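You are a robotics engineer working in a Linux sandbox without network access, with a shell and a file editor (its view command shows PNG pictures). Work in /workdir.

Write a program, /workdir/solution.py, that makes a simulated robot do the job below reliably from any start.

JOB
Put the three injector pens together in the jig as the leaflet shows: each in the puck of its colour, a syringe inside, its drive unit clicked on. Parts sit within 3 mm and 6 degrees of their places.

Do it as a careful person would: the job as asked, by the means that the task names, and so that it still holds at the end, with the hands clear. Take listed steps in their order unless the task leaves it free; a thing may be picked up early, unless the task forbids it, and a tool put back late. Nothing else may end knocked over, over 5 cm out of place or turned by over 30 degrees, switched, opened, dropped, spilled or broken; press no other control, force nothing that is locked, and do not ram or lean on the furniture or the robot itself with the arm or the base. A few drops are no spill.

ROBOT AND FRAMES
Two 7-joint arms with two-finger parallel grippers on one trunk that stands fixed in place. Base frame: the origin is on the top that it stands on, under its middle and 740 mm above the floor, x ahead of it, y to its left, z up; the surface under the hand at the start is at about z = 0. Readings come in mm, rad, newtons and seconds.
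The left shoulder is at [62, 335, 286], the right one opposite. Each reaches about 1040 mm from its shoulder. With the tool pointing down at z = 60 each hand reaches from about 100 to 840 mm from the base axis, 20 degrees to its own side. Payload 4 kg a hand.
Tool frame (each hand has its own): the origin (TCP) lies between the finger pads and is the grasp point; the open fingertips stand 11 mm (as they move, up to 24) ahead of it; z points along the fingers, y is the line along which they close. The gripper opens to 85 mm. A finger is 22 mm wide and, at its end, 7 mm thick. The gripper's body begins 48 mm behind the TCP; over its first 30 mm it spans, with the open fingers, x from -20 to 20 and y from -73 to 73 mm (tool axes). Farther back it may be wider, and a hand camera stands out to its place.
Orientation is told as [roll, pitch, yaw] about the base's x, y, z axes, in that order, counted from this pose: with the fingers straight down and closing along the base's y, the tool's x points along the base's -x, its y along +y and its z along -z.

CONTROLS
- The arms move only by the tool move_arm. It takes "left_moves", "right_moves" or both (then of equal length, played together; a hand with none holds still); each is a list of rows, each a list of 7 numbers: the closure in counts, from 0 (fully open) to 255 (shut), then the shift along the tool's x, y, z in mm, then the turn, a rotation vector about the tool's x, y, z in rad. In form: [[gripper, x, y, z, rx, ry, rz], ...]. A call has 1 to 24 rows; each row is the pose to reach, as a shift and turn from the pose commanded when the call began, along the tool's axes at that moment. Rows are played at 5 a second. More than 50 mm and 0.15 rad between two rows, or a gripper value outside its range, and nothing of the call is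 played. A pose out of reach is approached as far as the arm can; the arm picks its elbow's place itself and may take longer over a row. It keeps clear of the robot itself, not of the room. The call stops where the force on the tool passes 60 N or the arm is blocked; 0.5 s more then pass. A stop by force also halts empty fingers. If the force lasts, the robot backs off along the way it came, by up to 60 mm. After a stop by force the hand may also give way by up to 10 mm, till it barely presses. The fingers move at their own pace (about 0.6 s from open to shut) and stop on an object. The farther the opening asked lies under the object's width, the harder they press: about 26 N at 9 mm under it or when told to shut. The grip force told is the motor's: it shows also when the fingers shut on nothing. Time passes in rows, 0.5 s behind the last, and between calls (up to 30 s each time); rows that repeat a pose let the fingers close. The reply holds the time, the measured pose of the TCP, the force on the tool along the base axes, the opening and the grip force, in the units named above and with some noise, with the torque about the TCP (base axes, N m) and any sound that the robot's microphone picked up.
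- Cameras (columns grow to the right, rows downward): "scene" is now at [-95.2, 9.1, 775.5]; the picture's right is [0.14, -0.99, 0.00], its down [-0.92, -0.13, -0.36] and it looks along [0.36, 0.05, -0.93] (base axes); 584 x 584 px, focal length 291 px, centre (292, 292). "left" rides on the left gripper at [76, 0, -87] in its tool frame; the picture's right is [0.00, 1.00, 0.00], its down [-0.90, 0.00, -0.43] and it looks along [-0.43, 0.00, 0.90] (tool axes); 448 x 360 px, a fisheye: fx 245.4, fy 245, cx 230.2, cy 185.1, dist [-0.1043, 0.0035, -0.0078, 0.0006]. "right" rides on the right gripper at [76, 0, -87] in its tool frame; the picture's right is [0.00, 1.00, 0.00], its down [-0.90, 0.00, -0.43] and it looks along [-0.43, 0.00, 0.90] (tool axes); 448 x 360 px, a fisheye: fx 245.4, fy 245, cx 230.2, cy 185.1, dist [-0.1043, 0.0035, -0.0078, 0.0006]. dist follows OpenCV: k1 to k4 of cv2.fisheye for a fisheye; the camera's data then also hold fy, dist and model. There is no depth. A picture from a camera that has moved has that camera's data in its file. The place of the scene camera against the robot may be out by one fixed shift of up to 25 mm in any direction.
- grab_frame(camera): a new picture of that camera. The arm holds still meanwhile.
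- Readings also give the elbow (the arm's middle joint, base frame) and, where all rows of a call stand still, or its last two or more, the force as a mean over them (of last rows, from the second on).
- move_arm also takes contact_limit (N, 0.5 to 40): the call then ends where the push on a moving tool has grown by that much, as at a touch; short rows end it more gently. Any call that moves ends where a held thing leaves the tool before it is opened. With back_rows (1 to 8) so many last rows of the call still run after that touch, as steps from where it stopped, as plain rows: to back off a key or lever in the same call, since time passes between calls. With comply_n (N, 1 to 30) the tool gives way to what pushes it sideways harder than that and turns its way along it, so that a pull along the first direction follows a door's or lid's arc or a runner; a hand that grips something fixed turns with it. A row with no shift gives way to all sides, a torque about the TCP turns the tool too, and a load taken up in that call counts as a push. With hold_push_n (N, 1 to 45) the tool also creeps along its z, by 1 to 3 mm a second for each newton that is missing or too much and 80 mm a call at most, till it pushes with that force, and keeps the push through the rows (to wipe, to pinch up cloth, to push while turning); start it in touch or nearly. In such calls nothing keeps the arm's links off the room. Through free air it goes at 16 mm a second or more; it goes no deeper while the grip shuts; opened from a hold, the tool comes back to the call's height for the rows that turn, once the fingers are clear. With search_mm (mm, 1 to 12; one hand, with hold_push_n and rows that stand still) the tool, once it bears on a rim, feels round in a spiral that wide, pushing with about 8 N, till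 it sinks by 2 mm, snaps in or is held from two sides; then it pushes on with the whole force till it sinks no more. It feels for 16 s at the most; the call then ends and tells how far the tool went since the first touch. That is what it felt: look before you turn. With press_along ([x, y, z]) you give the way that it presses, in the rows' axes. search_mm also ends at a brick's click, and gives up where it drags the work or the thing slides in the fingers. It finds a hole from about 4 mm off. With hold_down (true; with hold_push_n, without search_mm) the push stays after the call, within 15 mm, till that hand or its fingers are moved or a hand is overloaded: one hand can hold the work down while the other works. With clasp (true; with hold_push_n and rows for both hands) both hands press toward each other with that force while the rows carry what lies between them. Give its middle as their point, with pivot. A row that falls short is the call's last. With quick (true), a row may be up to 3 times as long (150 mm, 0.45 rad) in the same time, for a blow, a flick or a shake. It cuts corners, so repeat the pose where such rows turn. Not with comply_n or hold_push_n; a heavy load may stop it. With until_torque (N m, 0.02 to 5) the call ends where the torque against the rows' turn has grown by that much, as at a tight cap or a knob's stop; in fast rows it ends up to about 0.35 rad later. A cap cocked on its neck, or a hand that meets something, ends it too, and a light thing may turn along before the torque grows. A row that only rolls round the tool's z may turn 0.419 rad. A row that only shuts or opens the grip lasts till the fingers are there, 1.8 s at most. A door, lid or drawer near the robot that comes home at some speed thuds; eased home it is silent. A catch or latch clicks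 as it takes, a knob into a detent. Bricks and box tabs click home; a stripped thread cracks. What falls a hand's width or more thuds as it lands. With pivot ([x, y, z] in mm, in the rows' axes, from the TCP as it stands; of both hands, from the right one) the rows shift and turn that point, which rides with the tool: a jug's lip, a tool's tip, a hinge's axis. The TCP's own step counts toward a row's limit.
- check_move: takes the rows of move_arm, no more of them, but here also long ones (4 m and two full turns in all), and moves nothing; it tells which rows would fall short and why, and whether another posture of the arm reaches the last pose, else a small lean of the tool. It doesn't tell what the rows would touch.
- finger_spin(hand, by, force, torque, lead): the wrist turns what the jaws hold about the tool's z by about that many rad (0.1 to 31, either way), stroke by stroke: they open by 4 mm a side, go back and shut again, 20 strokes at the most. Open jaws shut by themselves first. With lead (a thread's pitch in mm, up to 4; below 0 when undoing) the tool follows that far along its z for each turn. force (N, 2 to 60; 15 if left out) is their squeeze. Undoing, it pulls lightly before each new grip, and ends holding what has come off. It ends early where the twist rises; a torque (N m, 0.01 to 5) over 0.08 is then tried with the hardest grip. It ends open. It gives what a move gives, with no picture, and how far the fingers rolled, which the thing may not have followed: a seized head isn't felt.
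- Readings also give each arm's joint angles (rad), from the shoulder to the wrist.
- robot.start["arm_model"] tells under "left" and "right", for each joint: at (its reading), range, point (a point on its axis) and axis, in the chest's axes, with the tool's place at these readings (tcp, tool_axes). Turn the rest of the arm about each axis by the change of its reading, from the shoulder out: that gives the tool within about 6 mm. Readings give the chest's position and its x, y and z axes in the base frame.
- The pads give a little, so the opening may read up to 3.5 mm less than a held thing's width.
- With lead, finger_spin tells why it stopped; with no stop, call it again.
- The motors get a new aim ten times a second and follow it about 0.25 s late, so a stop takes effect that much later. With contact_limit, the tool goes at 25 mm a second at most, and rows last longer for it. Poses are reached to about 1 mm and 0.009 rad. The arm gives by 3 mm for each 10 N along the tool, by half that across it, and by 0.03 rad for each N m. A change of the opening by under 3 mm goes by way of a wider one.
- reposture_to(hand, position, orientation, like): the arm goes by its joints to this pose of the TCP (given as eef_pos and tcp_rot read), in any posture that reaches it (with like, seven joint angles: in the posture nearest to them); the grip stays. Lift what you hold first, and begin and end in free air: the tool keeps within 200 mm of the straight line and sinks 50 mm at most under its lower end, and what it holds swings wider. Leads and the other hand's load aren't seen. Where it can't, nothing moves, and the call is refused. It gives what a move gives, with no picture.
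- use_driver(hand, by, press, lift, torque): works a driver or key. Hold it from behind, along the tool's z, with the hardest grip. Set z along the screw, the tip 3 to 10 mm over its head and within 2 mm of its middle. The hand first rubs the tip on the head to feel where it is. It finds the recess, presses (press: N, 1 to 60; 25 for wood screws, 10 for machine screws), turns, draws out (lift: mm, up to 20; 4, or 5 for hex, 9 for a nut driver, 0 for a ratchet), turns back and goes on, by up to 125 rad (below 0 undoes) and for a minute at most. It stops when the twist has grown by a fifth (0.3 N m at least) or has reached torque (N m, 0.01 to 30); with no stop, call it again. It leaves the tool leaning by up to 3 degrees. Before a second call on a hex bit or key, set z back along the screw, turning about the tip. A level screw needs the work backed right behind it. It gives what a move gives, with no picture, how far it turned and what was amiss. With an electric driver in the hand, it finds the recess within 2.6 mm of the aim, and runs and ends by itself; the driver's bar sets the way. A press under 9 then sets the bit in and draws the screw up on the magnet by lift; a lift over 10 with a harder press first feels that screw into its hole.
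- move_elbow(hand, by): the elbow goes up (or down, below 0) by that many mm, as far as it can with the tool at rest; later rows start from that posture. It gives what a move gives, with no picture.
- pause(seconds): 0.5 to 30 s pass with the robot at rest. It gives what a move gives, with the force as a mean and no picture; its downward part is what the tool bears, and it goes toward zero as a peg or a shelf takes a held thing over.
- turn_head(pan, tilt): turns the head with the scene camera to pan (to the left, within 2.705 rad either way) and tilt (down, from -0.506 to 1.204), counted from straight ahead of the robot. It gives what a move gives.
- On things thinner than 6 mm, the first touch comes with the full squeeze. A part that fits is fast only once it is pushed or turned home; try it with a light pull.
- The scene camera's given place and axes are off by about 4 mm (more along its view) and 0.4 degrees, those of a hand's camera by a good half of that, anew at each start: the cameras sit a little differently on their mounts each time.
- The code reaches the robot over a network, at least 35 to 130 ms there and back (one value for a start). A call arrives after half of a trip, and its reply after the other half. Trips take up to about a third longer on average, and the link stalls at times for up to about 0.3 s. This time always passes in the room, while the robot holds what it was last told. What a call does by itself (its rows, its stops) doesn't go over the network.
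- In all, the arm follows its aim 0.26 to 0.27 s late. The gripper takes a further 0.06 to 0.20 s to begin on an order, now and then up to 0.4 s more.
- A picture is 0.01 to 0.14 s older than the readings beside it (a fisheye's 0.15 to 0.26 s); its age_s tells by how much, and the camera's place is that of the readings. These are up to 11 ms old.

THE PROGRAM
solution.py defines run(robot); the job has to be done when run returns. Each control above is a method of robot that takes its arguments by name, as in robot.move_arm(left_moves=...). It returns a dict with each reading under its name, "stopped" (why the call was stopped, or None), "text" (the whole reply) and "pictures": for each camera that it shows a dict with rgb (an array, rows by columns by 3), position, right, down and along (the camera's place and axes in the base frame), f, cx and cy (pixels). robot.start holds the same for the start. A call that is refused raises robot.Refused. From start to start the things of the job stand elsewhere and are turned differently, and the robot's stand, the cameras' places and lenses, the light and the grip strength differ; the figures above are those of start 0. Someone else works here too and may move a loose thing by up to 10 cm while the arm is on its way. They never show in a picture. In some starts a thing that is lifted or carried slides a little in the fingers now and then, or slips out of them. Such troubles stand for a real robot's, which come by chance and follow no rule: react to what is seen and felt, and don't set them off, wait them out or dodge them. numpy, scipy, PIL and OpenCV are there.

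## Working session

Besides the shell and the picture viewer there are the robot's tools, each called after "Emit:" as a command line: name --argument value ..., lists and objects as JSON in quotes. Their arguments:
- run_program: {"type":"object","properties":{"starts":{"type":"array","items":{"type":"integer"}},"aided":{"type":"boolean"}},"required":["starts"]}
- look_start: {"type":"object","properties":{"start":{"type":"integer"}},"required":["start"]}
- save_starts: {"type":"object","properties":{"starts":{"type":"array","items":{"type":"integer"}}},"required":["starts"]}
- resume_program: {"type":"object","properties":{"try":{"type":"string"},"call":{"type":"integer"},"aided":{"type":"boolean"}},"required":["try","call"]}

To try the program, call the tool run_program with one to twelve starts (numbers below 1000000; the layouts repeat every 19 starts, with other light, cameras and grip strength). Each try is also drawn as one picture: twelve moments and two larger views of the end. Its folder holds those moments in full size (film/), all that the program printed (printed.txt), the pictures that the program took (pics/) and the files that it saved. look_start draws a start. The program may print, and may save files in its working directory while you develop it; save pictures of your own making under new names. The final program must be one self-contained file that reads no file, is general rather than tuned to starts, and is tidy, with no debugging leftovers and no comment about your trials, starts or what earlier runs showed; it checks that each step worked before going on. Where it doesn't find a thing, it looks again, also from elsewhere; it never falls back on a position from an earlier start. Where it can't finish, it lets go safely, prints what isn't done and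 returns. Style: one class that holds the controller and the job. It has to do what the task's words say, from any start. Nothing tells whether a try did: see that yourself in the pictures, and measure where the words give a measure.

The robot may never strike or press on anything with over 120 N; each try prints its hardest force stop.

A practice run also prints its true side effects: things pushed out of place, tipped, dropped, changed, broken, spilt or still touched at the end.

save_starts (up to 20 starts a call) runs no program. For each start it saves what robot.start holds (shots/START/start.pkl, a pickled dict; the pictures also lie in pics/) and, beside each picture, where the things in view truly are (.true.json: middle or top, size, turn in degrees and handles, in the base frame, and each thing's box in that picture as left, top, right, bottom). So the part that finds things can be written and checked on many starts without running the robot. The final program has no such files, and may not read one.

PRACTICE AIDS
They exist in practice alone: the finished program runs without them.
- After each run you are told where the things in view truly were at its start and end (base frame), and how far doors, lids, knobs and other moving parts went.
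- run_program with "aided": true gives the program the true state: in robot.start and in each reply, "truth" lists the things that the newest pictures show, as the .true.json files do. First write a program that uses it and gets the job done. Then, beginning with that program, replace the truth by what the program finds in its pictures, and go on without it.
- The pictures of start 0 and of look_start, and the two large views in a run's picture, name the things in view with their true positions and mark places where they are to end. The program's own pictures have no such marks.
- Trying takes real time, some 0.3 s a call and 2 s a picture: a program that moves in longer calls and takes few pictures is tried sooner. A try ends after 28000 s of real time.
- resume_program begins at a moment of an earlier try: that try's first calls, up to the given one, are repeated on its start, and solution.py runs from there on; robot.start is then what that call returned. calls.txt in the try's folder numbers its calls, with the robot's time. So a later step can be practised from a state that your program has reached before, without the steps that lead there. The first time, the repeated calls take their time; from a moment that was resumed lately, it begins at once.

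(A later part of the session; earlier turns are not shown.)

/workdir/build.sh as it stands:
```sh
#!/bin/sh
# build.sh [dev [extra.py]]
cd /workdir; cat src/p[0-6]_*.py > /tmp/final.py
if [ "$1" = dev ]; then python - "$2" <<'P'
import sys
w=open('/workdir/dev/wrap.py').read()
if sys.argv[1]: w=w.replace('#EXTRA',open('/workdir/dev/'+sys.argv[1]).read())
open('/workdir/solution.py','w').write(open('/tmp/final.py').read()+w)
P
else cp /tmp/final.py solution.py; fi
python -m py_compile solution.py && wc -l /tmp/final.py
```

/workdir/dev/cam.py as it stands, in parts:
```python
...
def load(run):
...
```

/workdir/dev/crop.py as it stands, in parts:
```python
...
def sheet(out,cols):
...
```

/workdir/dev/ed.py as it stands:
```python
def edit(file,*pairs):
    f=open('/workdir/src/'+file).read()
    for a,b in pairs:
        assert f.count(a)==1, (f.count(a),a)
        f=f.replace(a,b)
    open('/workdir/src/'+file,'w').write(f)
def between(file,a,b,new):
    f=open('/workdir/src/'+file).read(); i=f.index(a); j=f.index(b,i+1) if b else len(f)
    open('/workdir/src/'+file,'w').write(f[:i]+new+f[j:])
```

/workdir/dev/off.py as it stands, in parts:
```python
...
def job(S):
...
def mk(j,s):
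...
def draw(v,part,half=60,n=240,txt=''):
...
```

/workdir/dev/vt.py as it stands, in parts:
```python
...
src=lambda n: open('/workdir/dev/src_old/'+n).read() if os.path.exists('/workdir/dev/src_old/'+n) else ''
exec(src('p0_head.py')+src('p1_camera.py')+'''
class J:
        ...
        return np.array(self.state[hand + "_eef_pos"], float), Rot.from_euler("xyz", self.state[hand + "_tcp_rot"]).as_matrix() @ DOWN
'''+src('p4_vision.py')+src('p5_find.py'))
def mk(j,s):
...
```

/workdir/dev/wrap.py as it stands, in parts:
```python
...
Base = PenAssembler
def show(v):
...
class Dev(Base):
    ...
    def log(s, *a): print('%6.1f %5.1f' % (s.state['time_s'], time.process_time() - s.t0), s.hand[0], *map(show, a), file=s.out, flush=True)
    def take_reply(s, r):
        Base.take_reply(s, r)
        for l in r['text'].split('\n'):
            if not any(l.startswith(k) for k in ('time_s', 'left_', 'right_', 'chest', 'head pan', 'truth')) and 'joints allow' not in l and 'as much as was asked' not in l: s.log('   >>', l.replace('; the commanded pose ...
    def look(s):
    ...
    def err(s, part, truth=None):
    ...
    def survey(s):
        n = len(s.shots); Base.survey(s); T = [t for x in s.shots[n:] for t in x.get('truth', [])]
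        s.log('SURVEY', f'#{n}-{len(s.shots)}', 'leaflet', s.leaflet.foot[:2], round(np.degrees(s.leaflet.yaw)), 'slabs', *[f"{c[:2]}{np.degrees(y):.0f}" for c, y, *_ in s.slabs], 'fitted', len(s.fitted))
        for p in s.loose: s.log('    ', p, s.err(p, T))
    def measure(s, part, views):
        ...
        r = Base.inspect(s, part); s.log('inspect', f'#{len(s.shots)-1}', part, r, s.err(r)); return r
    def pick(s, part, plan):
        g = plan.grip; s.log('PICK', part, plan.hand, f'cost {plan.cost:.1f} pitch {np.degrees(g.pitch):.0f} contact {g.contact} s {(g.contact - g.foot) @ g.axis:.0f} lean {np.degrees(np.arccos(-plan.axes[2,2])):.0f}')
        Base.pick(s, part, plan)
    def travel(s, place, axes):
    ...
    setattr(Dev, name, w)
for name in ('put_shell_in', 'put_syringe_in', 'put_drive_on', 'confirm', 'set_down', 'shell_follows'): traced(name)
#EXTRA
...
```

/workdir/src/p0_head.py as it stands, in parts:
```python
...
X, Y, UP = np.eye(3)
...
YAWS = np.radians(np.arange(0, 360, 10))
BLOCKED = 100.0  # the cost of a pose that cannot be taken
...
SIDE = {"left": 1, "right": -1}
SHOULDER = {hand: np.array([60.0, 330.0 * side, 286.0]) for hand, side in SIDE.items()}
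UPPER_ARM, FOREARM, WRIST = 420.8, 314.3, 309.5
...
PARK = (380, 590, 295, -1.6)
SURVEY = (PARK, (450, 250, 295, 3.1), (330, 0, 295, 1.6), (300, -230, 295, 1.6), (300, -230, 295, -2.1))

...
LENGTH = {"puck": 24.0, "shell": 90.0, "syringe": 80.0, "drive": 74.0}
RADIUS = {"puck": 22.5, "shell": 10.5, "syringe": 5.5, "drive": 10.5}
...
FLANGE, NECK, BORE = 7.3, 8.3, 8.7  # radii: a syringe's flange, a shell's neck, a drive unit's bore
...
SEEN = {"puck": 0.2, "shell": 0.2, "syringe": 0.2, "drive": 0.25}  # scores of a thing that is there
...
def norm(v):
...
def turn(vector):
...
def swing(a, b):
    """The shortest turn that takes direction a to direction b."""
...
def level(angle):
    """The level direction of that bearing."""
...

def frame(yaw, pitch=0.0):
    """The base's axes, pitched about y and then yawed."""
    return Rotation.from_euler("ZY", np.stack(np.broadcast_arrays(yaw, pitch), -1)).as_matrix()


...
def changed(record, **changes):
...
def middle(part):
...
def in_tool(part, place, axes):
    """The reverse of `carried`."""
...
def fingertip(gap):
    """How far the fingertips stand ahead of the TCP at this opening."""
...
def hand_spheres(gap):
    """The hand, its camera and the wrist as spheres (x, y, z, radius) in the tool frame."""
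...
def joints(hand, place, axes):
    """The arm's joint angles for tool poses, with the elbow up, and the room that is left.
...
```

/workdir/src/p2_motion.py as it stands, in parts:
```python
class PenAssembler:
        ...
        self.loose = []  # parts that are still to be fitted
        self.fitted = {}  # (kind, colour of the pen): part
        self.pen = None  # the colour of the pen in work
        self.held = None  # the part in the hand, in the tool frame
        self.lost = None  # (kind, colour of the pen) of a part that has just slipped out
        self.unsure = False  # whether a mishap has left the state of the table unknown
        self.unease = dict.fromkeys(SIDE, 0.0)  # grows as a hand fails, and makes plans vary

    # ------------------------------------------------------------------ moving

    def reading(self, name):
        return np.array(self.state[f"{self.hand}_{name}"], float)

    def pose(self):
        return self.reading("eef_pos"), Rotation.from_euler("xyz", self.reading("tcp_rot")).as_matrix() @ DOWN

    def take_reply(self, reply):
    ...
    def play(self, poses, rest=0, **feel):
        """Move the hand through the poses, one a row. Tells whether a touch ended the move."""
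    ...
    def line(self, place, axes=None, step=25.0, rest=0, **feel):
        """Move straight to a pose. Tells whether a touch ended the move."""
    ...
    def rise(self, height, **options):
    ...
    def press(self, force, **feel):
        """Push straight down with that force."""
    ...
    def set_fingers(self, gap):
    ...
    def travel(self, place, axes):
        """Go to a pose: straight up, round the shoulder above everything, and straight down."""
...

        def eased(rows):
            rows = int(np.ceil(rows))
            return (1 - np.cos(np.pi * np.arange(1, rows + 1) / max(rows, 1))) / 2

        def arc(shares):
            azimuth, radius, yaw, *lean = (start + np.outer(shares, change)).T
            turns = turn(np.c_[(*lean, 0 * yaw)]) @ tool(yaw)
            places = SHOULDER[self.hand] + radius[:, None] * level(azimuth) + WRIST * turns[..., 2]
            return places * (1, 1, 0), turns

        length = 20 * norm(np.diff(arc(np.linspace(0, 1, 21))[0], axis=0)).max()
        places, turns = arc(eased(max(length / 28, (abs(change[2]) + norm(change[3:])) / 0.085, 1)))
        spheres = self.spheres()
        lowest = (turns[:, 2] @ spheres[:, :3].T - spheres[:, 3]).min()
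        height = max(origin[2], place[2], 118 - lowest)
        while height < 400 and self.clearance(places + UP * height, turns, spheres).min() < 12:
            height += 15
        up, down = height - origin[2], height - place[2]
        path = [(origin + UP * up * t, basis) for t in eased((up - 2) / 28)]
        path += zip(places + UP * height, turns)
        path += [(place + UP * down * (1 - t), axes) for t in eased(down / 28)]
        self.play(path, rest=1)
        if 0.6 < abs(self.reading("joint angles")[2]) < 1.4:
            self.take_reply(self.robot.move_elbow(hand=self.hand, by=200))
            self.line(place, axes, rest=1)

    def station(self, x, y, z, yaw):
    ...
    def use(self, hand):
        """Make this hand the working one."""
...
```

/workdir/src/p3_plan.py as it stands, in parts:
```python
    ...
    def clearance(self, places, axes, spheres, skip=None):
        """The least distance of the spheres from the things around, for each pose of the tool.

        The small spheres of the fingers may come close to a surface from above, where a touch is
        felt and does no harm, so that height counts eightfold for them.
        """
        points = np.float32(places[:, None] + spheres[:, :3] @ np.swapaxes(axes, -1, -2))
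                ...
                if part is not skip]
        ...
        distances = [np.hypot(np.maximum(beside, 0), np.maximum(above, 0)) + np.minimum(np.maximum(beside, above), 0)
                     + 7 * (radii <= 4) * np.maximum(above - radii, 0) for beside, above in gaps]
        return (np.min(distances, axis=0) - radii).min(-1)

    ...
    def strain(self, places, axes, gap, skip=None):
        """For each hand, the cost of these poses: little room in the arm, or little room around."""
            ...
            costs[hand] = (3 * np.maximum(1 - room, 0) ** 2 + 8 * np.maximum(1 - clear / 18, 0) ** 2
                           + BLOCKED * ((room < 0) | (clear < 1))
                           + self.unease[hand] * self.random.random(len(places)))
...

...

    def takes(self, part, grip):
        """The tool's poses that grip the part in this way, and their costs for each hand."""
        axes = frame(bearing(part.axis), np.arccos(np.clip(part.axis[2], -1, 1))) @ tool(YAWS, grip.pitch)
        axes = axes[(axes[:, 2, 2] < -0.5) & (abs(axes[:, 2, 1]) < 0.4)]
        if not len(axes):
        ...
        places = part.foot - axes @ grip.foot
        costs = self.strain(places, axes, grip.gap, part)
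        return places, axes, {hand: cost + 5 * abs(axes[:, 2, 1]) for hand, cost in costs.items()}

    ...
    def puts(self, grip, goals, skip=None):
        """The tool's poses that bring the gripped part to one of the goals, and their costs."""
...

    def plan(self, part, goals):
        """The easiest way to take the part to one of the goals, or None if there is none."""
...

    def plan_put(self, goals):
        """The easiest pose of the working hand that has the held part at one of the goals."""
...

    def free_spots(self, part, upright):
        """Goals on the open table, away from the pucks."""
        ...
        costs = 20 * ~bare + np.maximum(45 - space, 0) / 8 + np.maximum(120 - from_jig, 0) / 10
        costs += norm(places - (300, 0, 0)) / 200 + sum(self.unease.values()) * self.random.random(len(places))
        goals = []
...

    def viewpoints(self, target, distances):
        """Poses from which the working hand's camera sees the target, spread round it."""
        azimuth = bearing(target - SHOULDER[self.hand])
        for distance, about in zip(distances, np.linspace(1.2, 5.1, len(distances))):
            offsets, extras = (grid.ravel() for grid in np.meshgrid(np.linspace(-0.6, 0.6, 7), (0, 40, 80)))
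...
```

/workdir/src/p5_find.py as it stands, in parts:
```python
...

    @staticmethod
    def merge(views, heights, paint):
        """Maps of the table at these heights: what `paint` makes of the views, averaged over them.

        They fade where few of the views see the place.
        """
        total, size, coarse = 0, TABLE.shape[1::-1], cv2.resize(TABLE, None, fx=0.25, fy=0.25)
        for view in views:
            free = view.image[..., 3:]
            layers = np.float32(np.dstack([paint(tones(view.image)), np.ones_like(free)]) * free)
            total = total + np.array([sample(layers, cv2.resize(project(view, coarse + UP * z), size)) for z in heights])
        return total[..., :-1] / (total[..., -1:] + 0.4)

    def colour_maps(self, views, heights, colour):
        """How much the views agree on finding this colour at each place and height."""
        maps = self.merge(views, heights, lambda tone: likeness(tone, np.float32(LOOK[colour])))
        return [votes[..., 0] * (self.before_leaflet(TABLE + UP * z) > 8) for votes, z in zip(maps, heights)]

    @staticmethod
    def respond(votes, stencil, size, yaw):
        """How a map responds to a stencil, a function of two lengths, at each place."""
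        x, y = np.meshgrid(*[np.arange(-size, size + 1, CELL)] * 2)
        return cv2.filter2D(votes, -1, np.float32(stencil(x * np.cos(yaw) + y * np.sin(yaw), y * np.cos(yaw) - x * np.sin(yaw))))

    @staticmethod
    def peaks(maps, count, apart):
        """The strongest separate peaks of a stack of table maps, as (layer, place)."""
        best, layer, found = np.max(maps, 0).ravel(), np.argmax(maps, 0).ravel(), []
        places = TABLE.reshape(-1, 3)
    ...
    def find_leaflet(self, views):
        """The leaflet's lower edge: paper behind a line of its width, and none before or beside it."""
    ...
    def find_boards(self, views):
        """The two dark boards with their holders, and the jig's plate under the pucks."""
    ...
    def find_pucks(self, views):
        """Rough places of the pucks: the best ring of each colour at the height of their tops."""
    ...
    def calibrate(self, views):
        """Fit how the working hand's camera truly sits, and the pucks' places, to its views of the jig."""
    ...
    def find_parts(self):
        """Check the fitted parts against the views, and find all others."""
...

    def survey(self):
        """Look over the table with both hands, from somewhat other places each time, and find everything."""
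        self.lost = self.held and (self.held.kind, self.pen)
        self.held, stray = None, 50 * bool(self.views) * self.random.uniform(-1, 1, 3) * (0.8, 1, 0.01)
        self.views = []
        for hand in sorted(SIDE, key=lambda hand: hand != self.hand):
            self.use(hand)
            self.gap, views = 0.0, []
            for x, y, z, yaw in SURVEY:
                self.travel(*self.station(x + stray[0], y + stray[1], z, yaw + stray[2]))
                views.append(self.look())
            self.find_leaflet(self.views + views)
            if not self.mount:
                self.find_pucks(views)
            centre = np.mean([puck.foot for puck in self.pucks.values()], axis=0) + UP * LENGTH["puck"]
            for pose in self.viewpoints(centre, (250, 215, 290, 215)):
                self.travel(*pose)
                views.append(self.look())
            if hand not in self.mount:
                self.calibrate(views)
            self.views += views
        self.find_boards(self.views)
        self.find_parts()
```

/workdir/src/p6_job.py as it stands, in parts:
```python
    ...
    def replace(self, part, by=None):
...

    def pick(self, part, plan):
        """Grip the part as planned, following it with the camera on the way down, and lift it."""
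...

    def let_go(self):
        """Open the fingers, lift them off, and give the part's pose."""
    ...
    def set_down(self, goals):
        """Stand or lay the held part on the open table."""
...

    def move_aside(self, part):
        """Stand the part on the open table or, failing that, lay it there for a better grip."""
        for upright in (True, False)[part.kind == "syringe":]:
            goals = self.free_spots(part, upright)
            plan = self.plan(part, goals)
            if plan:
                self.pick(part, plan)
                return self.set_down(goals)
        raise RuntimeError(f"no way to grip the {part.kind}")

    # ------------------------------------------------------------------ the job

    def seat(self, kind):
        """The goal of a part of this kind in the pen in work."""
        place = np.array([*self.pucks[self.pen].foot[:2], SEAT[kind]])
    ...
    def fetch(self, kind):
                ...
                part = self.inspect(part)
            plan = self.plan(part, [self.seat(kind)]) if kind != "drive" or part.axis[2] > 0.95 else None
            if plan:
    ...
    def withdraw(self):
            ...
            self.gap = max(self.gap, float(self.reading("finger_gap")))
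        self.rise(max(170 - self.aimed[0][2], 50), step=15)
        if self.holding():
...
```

```bash
cd /workdir/dev; python - <<'E'
from ed import *
edit('p0_head.py',("(330, 0, 295, 1.6), (300, -230, 295, 1.6), (300, -230, 295, -2.1))","(330, 30, 295, 1.6), (280, -170, 295, 1.4), (280, -170, 295, -2.1))"))
edit('p0_head.py',('''def frame(yaw''','''def eased(rows):
    """Shares of a way that takes so many rows at full speed, begun and ended gently."""
    count = int(np.ceil(rows + 2)) if rows > 0.05 else 0
    speeds = np.minimum(np.minimum(np.arange(count), np.arange(count)[::-1]) + 1, 3)
    return np.cumsum(speeds) / max(speeds.sum(), 1)


def frame(yaw'''))
between('p2_motion.py',"        def eased(rows):","        def arc(","")
between('p2_motion.py',"        places, turns = arc(eased","        self.play(path",'''        length = np.hypot(length, place[2] - origin[2])
        shares = eased(max(length / 38, (abs(change[2]) + norm(change[3:])) / 0.115, 0.1))
        (places, turns), spheres = arc(shares), self.spheres()
        lowest = (turns[:, 2] @ spheres[:, :3].T - spheres[:, 3]).min()
        for height in np.arange(118 - lowest, 420, 12):
            up, down = max(height - origin[2], 0), max(height - place[2], 0)
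            places[:, 2] = np.interp(shares, (0, 1), (origin[2] + up, place[2] + down))
            if self.clearance(places, turns, spheres).min() > 12:
                break
        path = [(origin + UP * up * t, basis) for t in eased(up / 36)]
        path += zip(places, turns)
        path += [(place + UP * down * (1 - t), axes) for t in eased(down / 36)]
''')
edit('p2_motion.py',('''            places = SHOULDER[self.hand] + radius[:, None] * level(azimuth) + WRIST * turns[..., 2]
            return places * (1, 1, 0), turns

        length = 20 * norm(np.diff(arc(np.linspace(0, 1, 21))[0], axis=0)).max()
''','''            return SHOULDER[self.hand] + radius[:, None] * level(azimuth) + WRIST * turns[..., 2], turns

        length = 20 * norm(np.diff(arc(np.linspace(0, 1, 21))[0][:, :2], axis=0)).max()
'''))
edit('p3_plan.py',("so that height counts eightfold for them","so that height counts many times over for them"),("+ 7 * (radii <= 4)","+ 13 * (radii <= 4)"),
("(clear < 1))","(clear < 1.5 + 2 * self.unease[hand] * self.random.random()))"),
("np.linspace(1.2, 5.1, len(distances))","np.linspace(5.1, 1.2, len(distances))"),
("norm(places - (300, 0, 0)) / 200","(norm(places - (300, 0, 0)) + norm(places - part.foot)) / 300"))
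between('p3_plan.py',"    @staticmethod\n    def grips","    def takes(",'''    @staticmethod
    def grip(part, pitch, along, contact, **more):
        """The part in the tool frame: pitched about the closing line, that point of it at `contact`."""
        axis = np.array([np.sin(pitch), 0, -np.cos(pitch)])
        return changed(part, foot=contact - along * axis, axis=axis, sunk=0, contact=contact, pitch=pitch, **more)

    def corner_grip(self, part, pitch, along, bite, gap, cost):
        """A grip in which the fingertips' corner reaches past the part's axis by that share of its radius."""
        radius = RADIUS[part.kind]
        inward, tip = np.sign(pitch) * np.array([np.cos(pitch), 0, np.sin(pitch)]), fingertip(min(2 * radius, gap))
        corner, farthest = np.array([11 * np.sin(2 * pitch), 0, tip]), 11 * abs(inward[0]) + tip * inward[2]
        contact = corner + inward * (farthest - bite * radius - corner @ inward)
        return self.grip(part, pitch, along, contact, width=2 * radius, gap=gap, cost=cost + abs(along - 50) / 10)

    def grips(self, part):
        """Ways to hold the part: deep between the pads or, where the table is in the way, by their corner."""
        width = 2 * RADIUS[part.kind]
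        if part.axis[2] > 0.95:
            along, depth, width = (79.3, 11, 2 * FLANGE) if part.kind == "syringe" else (60, 5, width)
            return [self.grip(part, pitch, along, depth * UP, width=width, gap=width + spare, cost=4 * abs(pitch) + cost)
                    for pitch in np.radians(np.arange(-45, 46, 15)) for spare, cost in ((20, 0), (9, 2))]
        pitches = np.radians(np.outer((1, -1), (42, 52, 70, 90, 110, 130, 15, 30))).T.ravel()
        deep = [self.grip(part, pitch, 60, 7 * UP, width=width, gap=width + 14, cost=0) for pitch in pitches]
        return deep + [self.corner_grip(part, pitch, along, bite, width + spare, 1 + 8 * (0.88 - bite) + cost)
                       for pitch in pitches[:-4] for along in (50, 62, 36) for bite in (0.88, 0.6)
                       for spare, cost in ((14, 0), (7, 2))]

''')
between('p3_plan.py',"    def plan(self","    def plan_put(",'''    def plan(self, part, grips, goals=()):
        """The easiest of these grips that can take the part to one of the goals, or None."""
        best = Record(cost=BLOCKED)
        for grip in sorted(grips, key=lambda grip: grip.cost):
            takes = self.takes(part, grip) if grip.cost < best.cost else None
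            if not takes or grip.cost + min(cost.min() for cost in takes[2].values()) > best.cost:
                continue
            put_costs = self.puts(grip, goals, part)[2] if goals else dict.fromkeys(SIDE, 0)
            for hand, costs in takes[2].items():
                roll = joints(hand, *takes[:2])[0][:, 6]
                costs = costs + grip.cost + np.min(put_costs[hand]) + 0.1 * abs(roll) + self.unease[hand] + (hand != self.hand)
                index = costs.argmin()
                if costs[index] < best.cost:
                    best = Record(cost=costs[index], hand=hand, grip=grip, place=takes[0][index], axes=takes[1][index])
        return best if best.cost < BLOCKED else None

    def plan_rake(self, part):
        """How to set the fingertips astride a fallen part and draw it to where it can be gripped, or None."""
        radius, length = RADIUS[part.kind], LENGTH[part.kind]
        plan = self.plan(part, [self.corner_grip(part, pitch, length / 2 + along, -0.8, 1.2 * radius, abs(np.cos(pitch)))
                                for pitch in np.radians((90, -90, 65, -65, 115, -115)) for along in (0, 12, -12, 24, -24)])
        if not plan:
            return None
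        body = np.c_[plan.grip.foot + np.outer(np.linspace(radius, length - radius, 7), plan.grip.axis), [radius - 1.2] * 7]
        spheres, best = np.vstack([hand_spheres(plan.grip.gap), body]), np.inf
        upright_grips = [self.corner_grip(part, pitch, 50, 0.6, 2 * radius + 14, 0) for pitch in np.radians((90, -45, 70, -70))]
        for shift in (way * distance for way in level(YAWS[::3]) for distance in (30, 55, 90)):
            places = plan.place + np.outer((0.25, 0.5, 0.75, 1), shift) + UP
            if self.clearance(places, np.array([plan.axes] * 4), spheres, part).min() > 0:
                there = changed(part, foot=part.foot + shift)
                takes = filter(None, (self.takes(there, grip, part) for grip in upright_grips))
                cost = sum(min(min(costs.min() for costs in take[2].values()), 12) for take in takes)
                cost += norm(shift) / 30 + 3 * self.random.random()
                if cost < best:
                    best, plan.shift = cost, shift
        return plan if best < np.inf else None

''')
edit('p3_plan.py',("def takes(self, part, grip):","def takes(self, part, grip, skip=None):"),("costs = self.strain(places, axes, grip.gap, part)","costs = self.strain(places, axes, grip.gap, skip or part)"),
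("(abs(axes[:, 2, 1]) < 0.4)","(abs(axes[:, 2, 1]) < 0.55)"))
between('p6_job.py',"    def pick(self","    def let_go(",'''    def reach_for(self, part, plan, beyond=0.0):
        """Bring the open fingers to the part, following it with the camera. Gives the part as last seen."""
        self.use(plan.hand)
        self.gap, grip, axes, views = plan.grip.gap, plan.grip, plan.axes, []
        self.travel(plan.place + UP * 60, axes)
        for far in (True, False):
            views.append(self.look())
            seen = self.measure(part, views)
            if seen.score < SEEN[part.kind] or norm(middle(seen) - middle(part)) > 7:
                raise RuntimeError(f"the {part.kind} is no longer where it was seen")
            part = self.replace(part, seen)
            axes = turn(swing(axes @ grip.axis, part.axis)) @ axes
            place = part.foot - axes @ grip.foot
            if far:
                self.line(place + UP * 45, axes)
            if far or norm(place - self.pose()[0]) > 0.8:
                if self.line(place + UP * beyond * far, axes, step=5, rest=1, contact_limit=3):
                    if self.pose()[0][2] - place[2] > 2.5:
                        raise RuntimeError(f"the fingers met something on the way to the {part.kind}")
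                    self.rise(1.0)
        return part

    def pick(self, part, plan):
        part, grip = self.reach_for(part, plan), plan.grip
        self.set_fingers(0.0)
        if not grip.width - 4 < self.reading("finger_gap") < grip.width + 5:
            self.set_fingers(grip.gap)
            raise RuntimeError(f"the fingers did not close on the {part.kind}")
        self.held = changed(grip, foot=in_tool(part, *self.pose()).foot * (1, 0, 1))
        self.replace(part)
        self.rise(45, step=9)

    def rake(self, part, plan):
        """Press lightly on a fallen part with the fingertips astride it, and draw it into the open."""
        part = self.reach_for(part, plan, 6.0)
        self.press(3)
        self.line(self.aimed[0] + plan.shift, step=4, hold_push_n=3, press_along=(-self.aimed[1][2]).tolist())
        self.rise(40, step=8)
        return self.replace(part, changed(part, foot=part.foot + plan.shift))

''')
between('p6_job.py',"    def move_aside(self","    # -------",'''    def move_aside(self, part):
        """Stand the part on the open table or, failing that, lay or draw it there for a better grip."""
        for upright in (False,) if part.kind == "syringe" else (True, False):
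            goals = self.free_spots(part, upright)
            plan = self.plan(part, self.grips(part), goals)
            if plan:
                self.pick(part, plan)
                return self.set_down(goals)
        plan = self.plan_rake(part) if part.axis[2] < 0.95 else None
        if not plan:
            raise RuntimeError(f"no way to grip the {part.kind}")
        return self.rake(part, plan)

''')
edit('p6_job.py',("self.plan(part, [self.seat(kind)])","self.plan(part, self.grips(part), [self.seat(kind)])"),("< 75\n","< 58\n"),
("self.rise(max(170 - self.aimed[0][2], 50), step=15)","self.rise(max(215 - self.aimed[0][2], 0), step=15)"))
between('p5_find.py',"    def survey(self",None,'''    def survey(self):
        """Look over the table and find everything; with the other hand too, unless all is found at once."""
        self.lost, self.held = self.held and (self.held.kind, self.pen), None
        stray = self.random.uniform((-40, 0, -0.4), (30, 50, 0.4)) * bool(self.views)
        self.views = []
        for hand in sorted(SIDE, key=lambda hand: hand != self.hand):
            self.use(hand)
            self.gap, views = 0.0, []
            for x, y, z, yaw in SURVEY:
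                self.travel(*self.station(x + stray[0], y - np.sign(y) * stray[1], z, yaw + stray[2]))
                views.append(self.look())
            self.find_leaflet(self.views + views)
            if not self.mount:
                self.find_pucks(views)
            centre = np.mean([puck.foot for puck in self.pucks.values()], axis=0) + UP * LENGTH["puck"]
            for pose in self.viewpoints(centre, (250, 215, 290, 215)):
                self.travel(*pose)
                views.append(self.look())
            if hand not in self.mount:
                self.calibrate(views)
            self.views += views
            if len(self.mount) == len(SIDE):
                self.find_boards(self.views)
                self.find_parts()
                if len(self.fitted) + sum(part.score > 1.25 * SEEN[part.kind] for part in self.loose) == 9:
                    break
''')
w=open('wrap.py').read()
w=w.replace("'set_down', 'shell_follows')","'set_down', 'shell_follows', 'rake')").replace("def pick(s, part, plan):\n        g = plan.grip; s.log('PICK', part, plan.hand,","def reach_for(s, part, plan, *a):\n        g = plan.grip; s.log('RAKE' if a else 'PICK', part, plan.hand, getattr(plan, 'shift', ''), f'gap {g.gap:.0f}',").replace("        Base.pick(s, part, plan)","        return Base.reach_for(s, part, plan, *a)")
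w=w.replace("and 'as much as was asked' not in l:","and 'as much as was asked' not in l and not l.endswith('can: row 1'):")
w=w.replace("        for p in s.loose: s.log('    ', p, s.err(p, T))","        s.log('    ', *[f\"{(p.colour or '')[:1]}{p.kind[:2]} {p.score:.2f} \" + (f'{middle(p).round()} {s.err(p, T)}' if p.axis[2] < 1 or 'err' not in s.err(p, T) or max(map(abs, map(float, s.err(p, T)[4:].split(']')[0].split()))) > 2.5 else 'ok') + ' |' for p in s.loose])")
open('wrap.py','w').write(w)
E
cat > t4.py <<'E'
from off import *
S=load('019'); j=job(S); j.views=V=[mk(j,s) for s in S[24:45]]; T=[t for s in S[24:45] for t in s['truth']]
j.find_leaflet(V); j.find_boards(V); t=time.time(); j.find_parts(); print(time.time()-t)
p=[p for p in j.loose if p.axis[2]<1][0]; print(show(p))
for up in (True,False):
    t=time.time(); print(j.plan(p,j.grips(p),j.free_spots(p,up)),time.time()-t)
t=time.time(); pl=j.plan_rake(p); print(pl and (pl.hand,pl.cost,pl.shift,pl.axes.round(2).tolist(),pl.place,pl.grip.gap),time.time()-t)
sheet([draw(V[i],p,70,300) for i in (-1,-2,-3)]+[np.uint8(cv2.resize(np.clip(V[-1].image[...,:3]*110+60*(1-V[-1].image[...,3:]),0,255),(300,300)))],4)
E
python t4.py
```

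```text
15.499480485916138
<pdr [ 417.3 -184.9   11.1] ax(0.03 -1.00 0.01) s0.62>
None 1.7497048377990723
None 1.7209217548370361
('right', np.float64(3.315161256137544), array([ -0., -90.,   0.]), [[0.12, 0.94, 0.32], [0.91, 0.03, -0.42], [-0.4, 0.34, -0.85]], array([ 405.6, -194.5,   44.1]), 12.6) 0.5674493312835693
```

View /tmp/a.png

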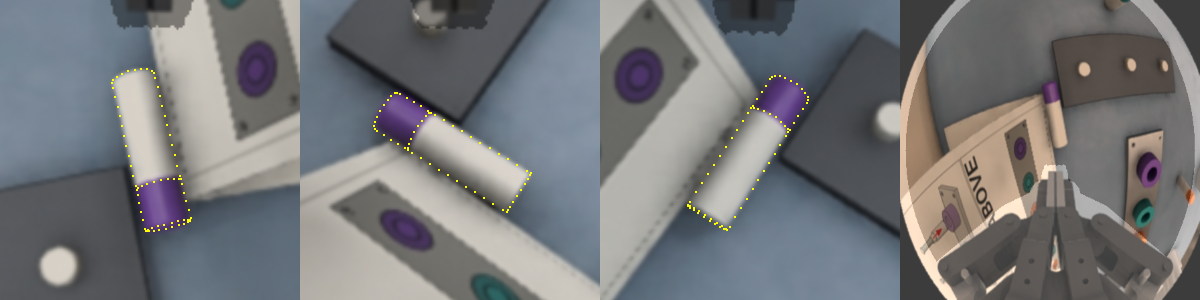

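```bash
cd /workdir; ./build.sh dev; cat > dev/lg.sh <<'E'
#!/bin/sh
# lg.sh run-prefix [grep pattern]
for d in /workdir/runs/$1*/; do echo "== $(basename $d)"; grep -E "${2:-.}" $d/log.txt | sed -E 's/^ *([0-9]+)\.[0-9] +[0-9.]+ /\1 /; s/  +/ /g; s/\[ /[/g; s/ \]/]/g' | cut -c1-${3:-170}; done
E
chmod +x dev/lg.sh
```

```text
1270 /tmp/final.py
```

Emit:
run_program --starts '[0,7]' --aided true

```text
start 0: the program ran to its end; ended at 739 s after 375 calls; force stops 0; side effects: none; picture: runs/020_start0/film.png
truly, at the start (base frame, mm): orange pen shell middle [286.0, 232.0, 57.0], turned 111.0 degrees; filled pen syringe middle [326.0, 322.0, 52.0], turned 111.0 degrees; teal pen shell middle [221.0, 206.0, 57.0], turned 111.0 degrees; filled pen syringe middle [261.0, 297.0, 52.0], turned 111.0 degrees; purple pen shell middle [352.0, 257.0, 57.0], turned 111.0 degrees; filled pen syringe middle [196.0, 271.0, 52.0], turned 111.0 degrees; orange drive unit middle [151.0, -21.0, 37.0], turned 106.0 degrees; teal drive unit middle [251.0, -147.0, 37.0], turned 139.0 degrees; purple drive unit middle [302.0, -98.0, 47.0], turned 151.0 degrees; leaflet middle [530.0, -5.0, 133.0], turned -92.0 degrees; drive unit board middle [300.0, -230.0, 12.0], turned -90.0 degrees; shell board middle [274.0, 264.0, 24.0], turned -69.0 degrees
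truly, at the end (base frame, mm): orange pen shell middle [270.0, 85.0, 55.0], turned 92.0 degrees; teal pen shell middle [270.0, 0.0, 55.0], turned 81.0 degrees; filled pen syringe middle [185.0, 38.0, 6.0], turned 83.0 degrees; purple pen shell middle [270.0, -85.0, 55.0], turned 150.0 degrees; orange drive unit middle [270.0, 85.0, 125.0], turned 147.0 degrees; teal drive unit middle [270.0, 0.0, 125.0], turned 160.0 degrees; purple drive unit middle [270.0, -85.0, 125.0], turned -159.0 degrees; test vial middle [370.0, 803.0, 39.0], turned 90.0 degrees; test vial middle [305.0, 803.0, 39.0], turned 90.0 degrees; spacer sleeve middle [260.0, -795.0, 35.0], turned 90.0 degrees; test vial middle [240.0, 803.0, 39.0], turned 90.0 degrees; spacer sleeve middle [205.0, -795.0, 35.0], turned 90.0 degrees; test vial middle [370.0, 865.0, 39.0], turned 90.0 degrees; test vial middle [305.0, 865.0, 39.0], turned 90.0 degrees; spacer sleeve middle [260.0, -855.0, 35.0], turned 90.0 degrees; test vial middle [240.0, 865.0, 39.0], turned 90.0 degrees
Trying again: the syringe is no longer where it was seen
solution.py:1316: RuntimeWarning: invalid value encountered in arccos
  g = plan.grip; s.log('RAKE' if a else 'PICK', part, plan.hand, getattr(plan, 'shift', ''), f'gap {g.gap:.0f}', f'cost {plan.cost:.1f} pitch {np.degrees(g.pitch):.0f} contact {g.contact} s {(g.contact - g.foot) @ g.axis:.0f} lean {np.degrees(np.arccos(-plan.axes[2,2])):.0f}')
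Trying again: the syringe is no longer where it was seen
Trying again: the syringe is not seen in its place
All three pens are assembled.

start 7: the program ran to its end; ended at 2636 s after 1086 calls; force stops 0; side effects: none; picture: runs/020_start7/film.png
truly, at the start (base frame, mm): orange pen shell middle [284.0, 234.0, 57.0], turned 112.0 degrees; filled pen syringe middle [322.0, 326.0, 52.0], turned 112.0 degrees; teal pen shell middle [219.0, 208.0, 57.0], turned 112.0 degrees; filled pen syringe middle [257.0, 299.0, 52.0], turned 112.0 degrees; purple pen shell middle [348.0, 261.0, 57.0], turned 112.0 degrees; filled pen syringe middle [192.0, 272.0, 52.0], turned 112.0 degrees; orange drive unit middle [426.0, -234.0, 49.0], turned 175.0 degrees; teal drive unit middle [497.0, 150.0, 37.0], turned 24.0 degrees; purple drive unit middle [317.0, -115.0, 16.0], turned -152.0 degrees; shell board middle [270.0, 267.0, 24.0], turned -68.0 degrees; drive unit board middle [376.0, -196.0, 12.0], turned -96.0 degrees; leaflet middle [626.0, 64.0, 133.0], turned -90.0 degrees
truly, at the end (base frame, mm): orange pen shell middle [370.0, 135.0, 55.0], turned 92.0 degrees; filled pen syringe middle [322.0, 324.0, 52.0], turned 112.0 degrees; teal pen shell middle [370.0, 50.0, 55.0], turned 93.0 degrees; filled pen syringe middle [257.0, 298.0, 52.0], turned 112.0 degrees; purple pen shell middle [371.0, -35.0, 55.0], turned 26.0 degrees; filled pen syringe middle [266.0, -334.0, 6.0], turned 34.0 degrees; orange drive unit middle [426.0, -234.0, 49.0], turned 175.0 degrees; teal drive unit middle [497.0, 150.0, 37.0], turned 24.0 degrees; purple drive unit middle [283.0, -270.0, 10.0], turned -110.0 degrees; spacer sleeve middle [360.0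, -745.0, 35.0], turned 90.0 degrees; spacer sleeve middle [305.0, -745.0, 35.0], turned 90.0 degrees; spacer sleeve middle [360.0, -805.0, 35.0], turned 90.0 degrees; spacer sleeve middle [305.0, -805.0, 35.0], turned 90.0 degrees; spacer board middle [250.0, -775.0, 16.0], turned -90.0 degrees; test vial middle [405.0, 853.0, 39.0], turned 90.0 degrees; test vial middle [340.0, 853.0, 39.0], turned 90.0 degrees
Trying again: the shell is not seen in its place
Trying again: the arm fell short of its aim
Trying again: the orange shell is not seen in its place
Trying again: the syringe is no longer where it was seen
Trying again: the syringe is no longer where it was seen
Trying again: no way to grip the syringe
Trying again: the fingers did not close on the syringe
Trying again: the fingers did not close on the syringe
Trying again: the fingers did not close on the syringe
Trying again: no way to grip the syringe
Trying again: no way to grip the syringe
Trying again: the syringe is no longer where it was seen
Trying again: no way to grip the syringe
Trying again: no way to grip the syringe
Trying again: no way to grip the syringe
Trying again: the syringe is no longer where it was seen
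Trying again: the syringe is no longer where it was seen
Trying again: the syringe is no longer where it was seen
Trying again: no way to grip the syringe
Trying again: no way to grip the syringe
Not fitted: orange syringe, teal syringe, purple syringe, orange drive, teal drive, purple drive
```

```bash
cd /workdir; dev/lg.sh 020_start7 | head -100; dev/lg.sh 020_start0 'MISHAP|RAKE|rake|SURV|CRASH|END|put_|conf' | head -50
```

```text
== 020_start7
75 r posture [-0.2 0.3 0.7 1.6 -0.2 1.3 -0.7] [380. -590. 295.]
111 l SURVEY #0-18 leaflet [532.5 67.5] 0 slabs [369.8 51.3]-90 [272.5 265.]23 [377.5 -195.]175 fitted 0
111 l odr 0.56 ok | tdr 0.61 ok | pdr 0.66 [317. -114. 17.] err[-0.2 0.8 1.5] tilt 99/100 | osh 0.29 ok | tsh 0.27 ok | psh 0.33 ok | sy 0.38 ok | sy 0.34 ok | sy 0.28 [1
143 l inspect #20 <pdr [316.8 -114.2 17.5] ax(0.09 0.98 -0.16) s0.66> <pdr [316.9 -114.3 16.8] ax(0.09 0.98 -0.16) s0.71> err[-0.1 0.7 0.8] tilt 99/100
143 l PICK <pdr [316.9 -114.3 16.8] ax(0.09 0.98 -0.16) s0.71> left gap 35 cost 9.1 pitch -52 contact [-5.1 0. 16.8] s 36 lean 51
158 l measure #21 <pdr [317. -114.2 16.2] ax(0.08 0.98 -0.16) s0.73> d [0.1 0.1 -0.4] err[-0. 0.8 0.2] tilt 99/100
162 l measure #22 <pdr [317. -114.1 15.5] ax(0.09 0.98 -0.15) s0.69> d [-0.2 0.1 -1.] err[0. 0.9 -0.5] tilt 99/100
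181 l held #23 <pdr [260.1 -269.9 77.1] ax(-0.04 0.01 1.00) s0.51> dfoot [-1.3 0.6 2.8] daxis [1.6 -0.5 -1.9] err[2.1 -0.9 0.1] tilt 2/1 gap 20.8
187 l set_down None -> <pdr [257.7 -269.2 37.] s0.53>
187 l PICK <osh [284.6 234.5 57.] s0.29> right gap 41 cost 1.0 pitch 0 contact [0. 0. 5.] s 60 lean 0
214 r measure #25 <osh [283.6 234.1 57.] s0.33> d [-1. -0.4 0.] err[-0.4 0.1 0.] tilt 0/0
218 r measure #26 <osh [283.6 233.9 57.] s0.36> d [-0. -0.2 0.] err[-0.4 -0.1 0.] tilt 0/0
226 r held #27 <osh [363.9 126.9 124.8] ax(0.00 -0.01 1.00) s0.40> dfoot [0.1 -0.4 -1.5] daxis [-0.2 0.4 0.] err[-0.1 -0.1 0.8] tilt 1/1 gap 20.5
226 r measure #27 <opu [369.7 135.4 22.] s0.54> d [-0.3 -0.8 0.] 
233 r put_shell_in orange -> True foot [369.8 135.2 11.3]
236 r measure #28 <osh [373.7 140.6 55.] s0.28> d [4. 5.2 0.] err[3.7 5.6 0.] tilt 0/0
236 r confirm orange -> False
236 r MISHAP fit ('shell',) orange RuntimeError('the shell is not seen in its place') ['fit']
246 r posture [-0.1 0.3 0.6 1.6 -0.2 1.3 -0.5] [389.1 -565.9 295.]
310 r posture [-0. 0.3 0.9 1.6 -0.3 1.3 -0.6] [380. -590. 295.]
348 l SURVEY #29-47 leaflet [532.5 62.5] 0 slabs [369.8 51.3]-90 [272.5 265.]22 [377.5 -192.5]175 fitted 1
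348 l odr 0.56 ok | tdr 0.61 ok | pdr 0.45 [348. 261. 65.] err[88.2 532.3 28.4] tilt 177/0 | tsh 0.27 ok | psh 0.27 [260. -269. 45.] err[-87.7 -529.4 -11.7] tilt 177/0 | 
348 l PICK <tsh [219.7 208.6 57.] s0.27> right gap 41 cost 1.0 pitch 0 contact [0. 0. 5.] s 60 lean 0
378 l posture [-0.1 0.3 0.7 1.6 -0.2 1.3 -0.6] [380. 590. 295.]
386 r measure #47 <tsh [218.9 207. 57.] s0.31> d [-0.8 -1.6 0.] err[-0.1 0. 0.] tilt 0/0
390 r measure #48 <tsh [219. 206.7 57.] s0.35> d [0.1 -0.3 0.] err[0. -0.3 0.] tilt 0/0
398 r held #49 <tsh [363.2 44. 126.7] ax(0.02 0.01 1.00) s0.41> dfoot [-0.4 -0.4 -1.8] daxis [0.8 0.5 0.] err[0.2 0. 1.7] tilt 1/1 gap 21.0
398 r measure #49 <tpu [370. 50. 22.] s0.48> d [0.2 -1.4 0.] 
413 r >> the right tool went since the first touch: [-2.3, -1.4, 0.4]
413 r >> stopped in row 9 (right hand): it sank and bears again, or is held from two sides
413 r put_shell_in teal -> True foot [369.2 49.3 11.9]
416 r measure #50 <tsh [369.8 49.6 55.] s0.30> d [-0.2 -0.4 0.] err[-0.2 -0.4 0.] tilt 0/0
416 r confirm teal -> True
425 r posture [-0.2 0.3 0.7 1.6 -0.2 1.3 -0.7] [380. -590. 295.]
443 l inspect #53 <psh [260.3 -269.4 45.3] ax(0.02 0.04 -1.00) s0.27> <psh [259.6 -269.9 45.3] ax(-0.04 -0.02 -1.00) s0.28> err[-88.4 -529.9 -11.7] tilt 177/0
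443 l PICK <psh [259.6 -269.9 45.3] ax(-0.04 -0.02 -1.00) s0.28> left gap 35 cost 2.7 pitch -130 contact [5. 0. 16.9] s 50 lean 53
455 l measure #54 <psh [259.6 -269.9 45.2] ax(-0.05 -0.01 -1.00) s0.29> d [0.3 -0.3 -0.1] err[-88.4 -529.9 -11.8] tilt 177/0
459 l measure #55 <psh [259.8 -269.8 45.] ax(-0.05 -0.02 -1.00) s0.27> d [0.3 0.2 -0.3] err[-88.2 -529.8 -12.] tilt 177/0
472 l held #56 <psh [295.5 -279.4 50.] ax(0.93 -0.36 0.06) s0.38> dfoot [-15.1 1.2 15.3] daxis [-2.1 -1.4 -2.7] err[-52.5 -539.4 -7.] tilt 87/0 gap 20.8
478 l set_down purple -> <psh [294.4 -275. 12.2] ax(0.93 -0.37 0.05)>
483 l >> left hand out of reach, approached as far as the arm can: row 19 (row 19: the arm would meet the other arm; short by 2.0 mm and 0.14 rad)
483 l play failed 66 from [272.2 -267.2 99.6] to [281.7 -287. 143.5] at [271.8 -275.6 408.4] q [1.8 0.9 0.4 1.6 0.7 0.6 1.4] [1.6 0.6 0.3 0.9 0.4 1.4 1.5] want [1.5 0.6 0
483 l MISHAP fit ('shell',) purple RuntimeError('the arm fell short of its aim') ['fit', 'fetch', 'inspect', 'inspect', 'travel', 'travel', 'play', 'play']
536 l SURVEY #57-66 leaflet [530. 60.] 1 slabs [369.8 51.3]-90 [272.5 265.]23 [375. -192.5]176 fitted 2
536 l odr 0.57 ok | tdr 0.49 ok | pdr 0.59 [284. -269. 14.] err[0.6 0.9 3.6] tilt 92/90 | psh 0.35 ok | sy 0.34 ok | sy 0.29 ok | sy 0.29 ok |
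536 l PICK <psh [348.6 262.2 57.] s0.35> right gap 41 cost 2.1 pitch 15 contact [0. 0. 5.] s 60 lean 15
568 r measure #66 <psh [348.1 260.4 57.] s0.31> d [-0.5 -1.7 0.] err[0.1 0.4 0.] tilt 0/0
572 r measure #67 <psh [348.2 260.2 57.] s0.34> d [0.1 -0.3 0.] err[0.2 0.2 0.] tilt 0/0
583 r held #68 <psh [356.1 -26.4 133.9] ax(-0.12 0.10 0.99) s0.38> dfoot [10.9 1.4 -8.7] daxis [-8.9 -1.4 -1.6] err[0.1 -0.4 10.9] tilt 9/0 gap 20.6
584 r held #69 <psh [360.3 -27.1 119.4] ax(0.13 -0.11 0.98) s0.51> dfoot [-9.5 -1.9 3.4] daxis [10. 1.4 1.9] err[1.3 -0.1 5.4] tilt 10/9 gap 20.6
586 r held #70 <psh [356.2 -26.6 127.1] ax(0.01 -0.01 1.00) s0.35> dfoot [0.8 0. -2.6] daxis [0.8 0.3 0.2] err[1.2 -0.6 8.1] tilt 1/1 gap 20.6
586 r measure #70 <ppu [370.1 -34.7 22.] s0.49> d [0.5 -1.1 0.] 
608 r >> the right tool went since the first touch: [1.5, 0.4, -0.2]
608 r put_shell_in purple -> True foot [371.2 -34.4 18.1]
611 r measure #71 <psh [369.9 -34.2 55.] s0.37> d [-0.2 0.5 0.] err[-1.1 0.8 0.] tilt 0/0
611 r confirm purple -> True
611 r PICK <sy [192.2 274.5 52.] s0.29> right gap 35 cost 0.0 pitch 0 contact [0. 0. 11.] s 79 lean 0
618 r measure #72 <sy [192.4 271. 52.] s0.48> d [0.3 -3.5 0.] err[0.4 -1. 0.] tilt 0/0
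622 r measure #73 <sy [192.2 270.8 52.] s0.48> d [-0.2 -0.3 0.] err[0.2 -1.2 0.] tilt 0/0
629 r held #74 <sy [364.9 127.3 183.4] ax(-0.00 0.00 1.00) s0.44> dfoot [0.1 0.4 0.7] daxis [-0. -0.2 0.] err[-0.1 -0.7 -0.6] tilt 0/0 gap 14.2
629 r measure #74 <osh [371.6 139.7 55.] s0.27> d [-2.1 -0.9 0.] err[1.6 4.7 0.] tilt 0/0
650 r put_syringe_in orange -> False foot [370.4 141.2 103.8]
653 r held #75 <sy [363.5 129.3 187.5] ax(-0.00 -0.02 1.00) s0.42> dfoot [1.6 -0.7 -2.2] daxis [-0.8 0.4 0.] err[-0.5 0.3 1.5] tilt 1/1 gap 14.2
653 r measure #75 <osh [369.4 134.4 55.] s0.26> d [-4.3 -6.2 0.] err[-0.6 -0.6 0.] tilt 0/0
653 r MISHAP fit ('syringe',) orange RuntimeError('the orange shell is not seen in its place') ['fit', 'line_up']
661 r held #76 <sy [264. -336.2 76.6] ax(0.54 -0.63 0.55) s0.29> dfoot [-7. 0.5 -10.8] daxis [5.5 -0.2 0.2] err[4. -6.2 10.6] tilt 56/51 gap 14.2
668 r set_down orange -> <sy [265.3 -334.7 37.] ax(0.53 -0.64 0.56)>
706 r SURVEY #77-86 leaflet [532.5 67.5] 0 slabs [369.8 51.3]-90 [272.5 265.]22 [377.5 -195.]174 fitted 3
706 r odr 0.47 ok | tdr 0.60 ok | pdr 0.54 [283. -271. 12.] err[-0.2 -1.4 2.2] tilt 90/90 | sy 0.44 ok | sy 0.37 ok | sy 0.28 [197. 268. 52.] err[-60. -29.6 0.] tilt 0/0 
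706 r PICK <sy [197. 268.4 52.] s0.28> right gap 35 cost 1.7 pitch 0 contact [0. 0. 11.] s 79 lean 0
723 r measure #86 <sy [198.4 284.4 52.] s0.44> d [1.4 16. 0.] err[-58.6 -13.6 0.] tilt 0/0
723 r MISHAP fit ('syringe',) orange RuntimeError('the syringe is no longer where it was seen') ['fit', 'fetch', 'pick', 'reach_for', 'reach_for']
735 r posture [-0.1 0.3 0.8 1.6 -0.2 1.3 -0.5] [388. -573.3 295.]
767 r SURVEY #87-96 leaflet [532.5 65.] 0 slabs [369.8 51.3]-90 [272.5 265.]22 [377.5 -195.]174 fitted 3
767 r odr 0.50 ok | tdr 0.59 ok | pdr 0.53 [283. -271. 11.] err[-0.1 -0.9 1.5] tilt 91/90 | sy 0.40 ok | sy 0.37 ok | sy 0.31 [199. 268. 52.] err[-57.8 -29.6 0.] tilt 0/0
767 r PICK <sy [199.2 268.4 52.] s0.31> right gap 35 cost 2.7 pitch 0 contact [0. 0. 11.] s 79 lean 0
787 r measure #96 <sy [207. 274. 52.] s0.45> d [7.8 5.7 0.] err[-50. -24. 0.] tilt 0/0
787 r MISHAP fit ('syringe',) orange RuntimeError('the syringe is no longer where it was seen') ['fit', 'fetch', 'pick', 'reach_for', 'reach_for']
800 r posture [-0.1 0.2 0.7 1.7 -0.2 1.3 -0.3] [358.2 -572. 295.]
854 r posture [-0.2 0.3 0.7 1.6 -0.2 1.3 -0.7] [380. -590. 295.]
867 l posture [0.4 0.3 -0.6 1.6 0.2 1.3 0.8] [308.2 12. 295.]
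893 l SURVEY #97-115 leaflet [532.5 65.] 0 slabs [369.8 51.3]-90 [272.5 265.]22 [377.5 -195.]175 fitted 3
893 l odr 0.56 ok | tdr 0.60 ok | pdr 0.56 [283. -269. 13.] err[0.3 0.7 3.] tilt 92/90 | sy 0.39 ok | sy 0.35 ok | sy 0.34 [123. -557. 15.] err[-142.9 -223.1 9.4] tilt 91
938 r posture [-0.4 0.2 0.9 2.4 -0.2 0.7 -2.] [139.7 -562.5 146.7]
946 r posture [-0.7 0.1 0.6 2.4 -0.1 0.6 0.3] [115.3 -541.4 146.7]
950 r inspect #117 <sy [123.1 -557.1 15.4] ax(1.00 -0.03 -0.02) s0.34> <sy [125.2 -554.2 1.] ax(-1.00 -0.03 0.09) s0.32> err[-140.8 -220.2 -5.] tilt 85/88
950 r MISHAP fit ('syringe',) orange RuntimeError('no way to grip the syringe') ['fit', 'fetch', 'move_aside']
1013 r posture [-0.2 0.3 0.7 1.6 -0.2 1.3 -0.7] [380. -590. 295.]
1047 l SURVEY #118-136 leaflet [532.5 67.5] 0 slabs [369.8 51.3]-90 [272.5 265.]22 [377.5 -195.]175 fitted 3
1047 l odr 0.54 ok | tdr 0.59 ok | pdr 0.57 [284. -270. 13.] err[0.6 0.4 3.2] tilt 94/90 | sy 0.39 ok | sy 0.39 ok | sy 0.30 [179. -561. 25.] err[-86.8 -227. 19.2] tilt 8
1089 r posture [-0.2 0.1 0.9 2.3 -0.2 0.7 -1.2] [192.8 -549.8 156.5]
1096 r posture [-0.5 0.1 0.7 2.4 -0.1 0.7 0.5] [165.9 -549.7 156.5]
1100 r inspect #138 <sy [179.2 -561. 25.2] ax(-0.99 -0.02 0.10) s0.30> <sy [179.1 -560.3 26.7] ax(-0.99 0.01 0.13) s0.26> err[-86.9 -226.3 20.7] tilt 83/88
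1100 r PICK <sy [179.1 -560.3 26.7] ax(-0.99 0.01 0.13) s0.26> right gap 25 cost 9.1 pitch -52 contact [-7.8 0. 20.5] s 50 lean 36
1108 r measure #139 <sy [179.1 -560.3 26.9] ax(-0.99 0.01 0.13) s0.25> d [-0. 0. 0.2] err[-86.9 -226.3 20.9] tilt 83/88
1111 r measure #140 <sy [179. -560.3 26.5] ax(-0.99 0.02 0.14) s0.23> d [-0.2 -0.1 -0.7] err[-87. -226.3 20.5] tilt 82/88
1116 r MISHAP fit ('syringe',) orange RuntimeError('the fingers did not close on the syringe') ['fit', 'fetch', 'pick']
1127 r posture [-0.1 0.2 0.7 1.7 -0.1 1.3 -0.9] [341.2 -580.7 295.]
1160 r SURVEY #141-150 leaflet [532.5 65.] 0 slabs [369.8 51.3]-90 [270. 265.]22 [377.5 -195.]175 fitted 3
== 020_start0
107 l SURVEY #0-18 leaflet [435. 0.] -2 slabs [268.9 0.8]-90 [275. 265.]21 [300. -227.5]1 fitted 0
205 r put_shell_in orange -> True foot [271.6 86.3 11.1]
208 r confirm orange -> True
247 r put_shell_in teal -> True foot [271.7 1.6 12.3]
251 r confirm teal -> True
276 r put_shell_in purple -> True foot [268.6 -84.6 10.8]
279 r confirm purple -> True
286 r MISHAP fit ('syringe',) orange RuntimeError('the syringe is no longer where it was seen') ['fit', 'fetch', 'pick', 'reach_for', 'reach_for']
333 r SURVEY #35-44 leaflet [432.5 0.] -2 slabs [268.9 0.8]-90 [272.5 262.5]21 [300. -227.5]1 fitted 3
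352 r MISHAP fit ('syringe',) orange RuntimeError('the syringe is no longer where it was seen') ['fit', 'fetch', 'pick', 'reach_for', 'reach_for']
399 r SURVEY #45-54 leaflet [432.5 0.] -2 slabs [268.9 0.8]-90 [272.5 262.5]21 [300. -227.5]1 fitted 3
438 r put_syringe_in orange -> True foot [271. 84.7 34.3]
441 r confirm orange -> True
478 r put_syringe_in teal -> True foot [268.4 -1.8 64.6]
481 r confirm teal -> False
481 r MISHAP fit ('syringe',) teal RuntimeError('the syringe is not seen in its place') ['fit']
582 l SURVEY #63-81 leaflet [435. 0.] -2 slabs [268.9 0.8]-90 [272.5 262.5]21 [300. -227.5]1 fitted 5
625 l put_syringe_in purple -> True foot [268.2 -84.8 36.5]
628 l confirm purple -> True
658 l put_drive_on orange -> True foot [268.3 84.2 87.8]
661 l confirm orange -> True
691 l put_drive_on teal -> True foot [269.3 0.7 87.9]
694 l confirm teal -> True
725 l put_drive_on purple -> True foot [269.9 -87. 86.9]
728 l confirm purple -> True
738 l END 9
```

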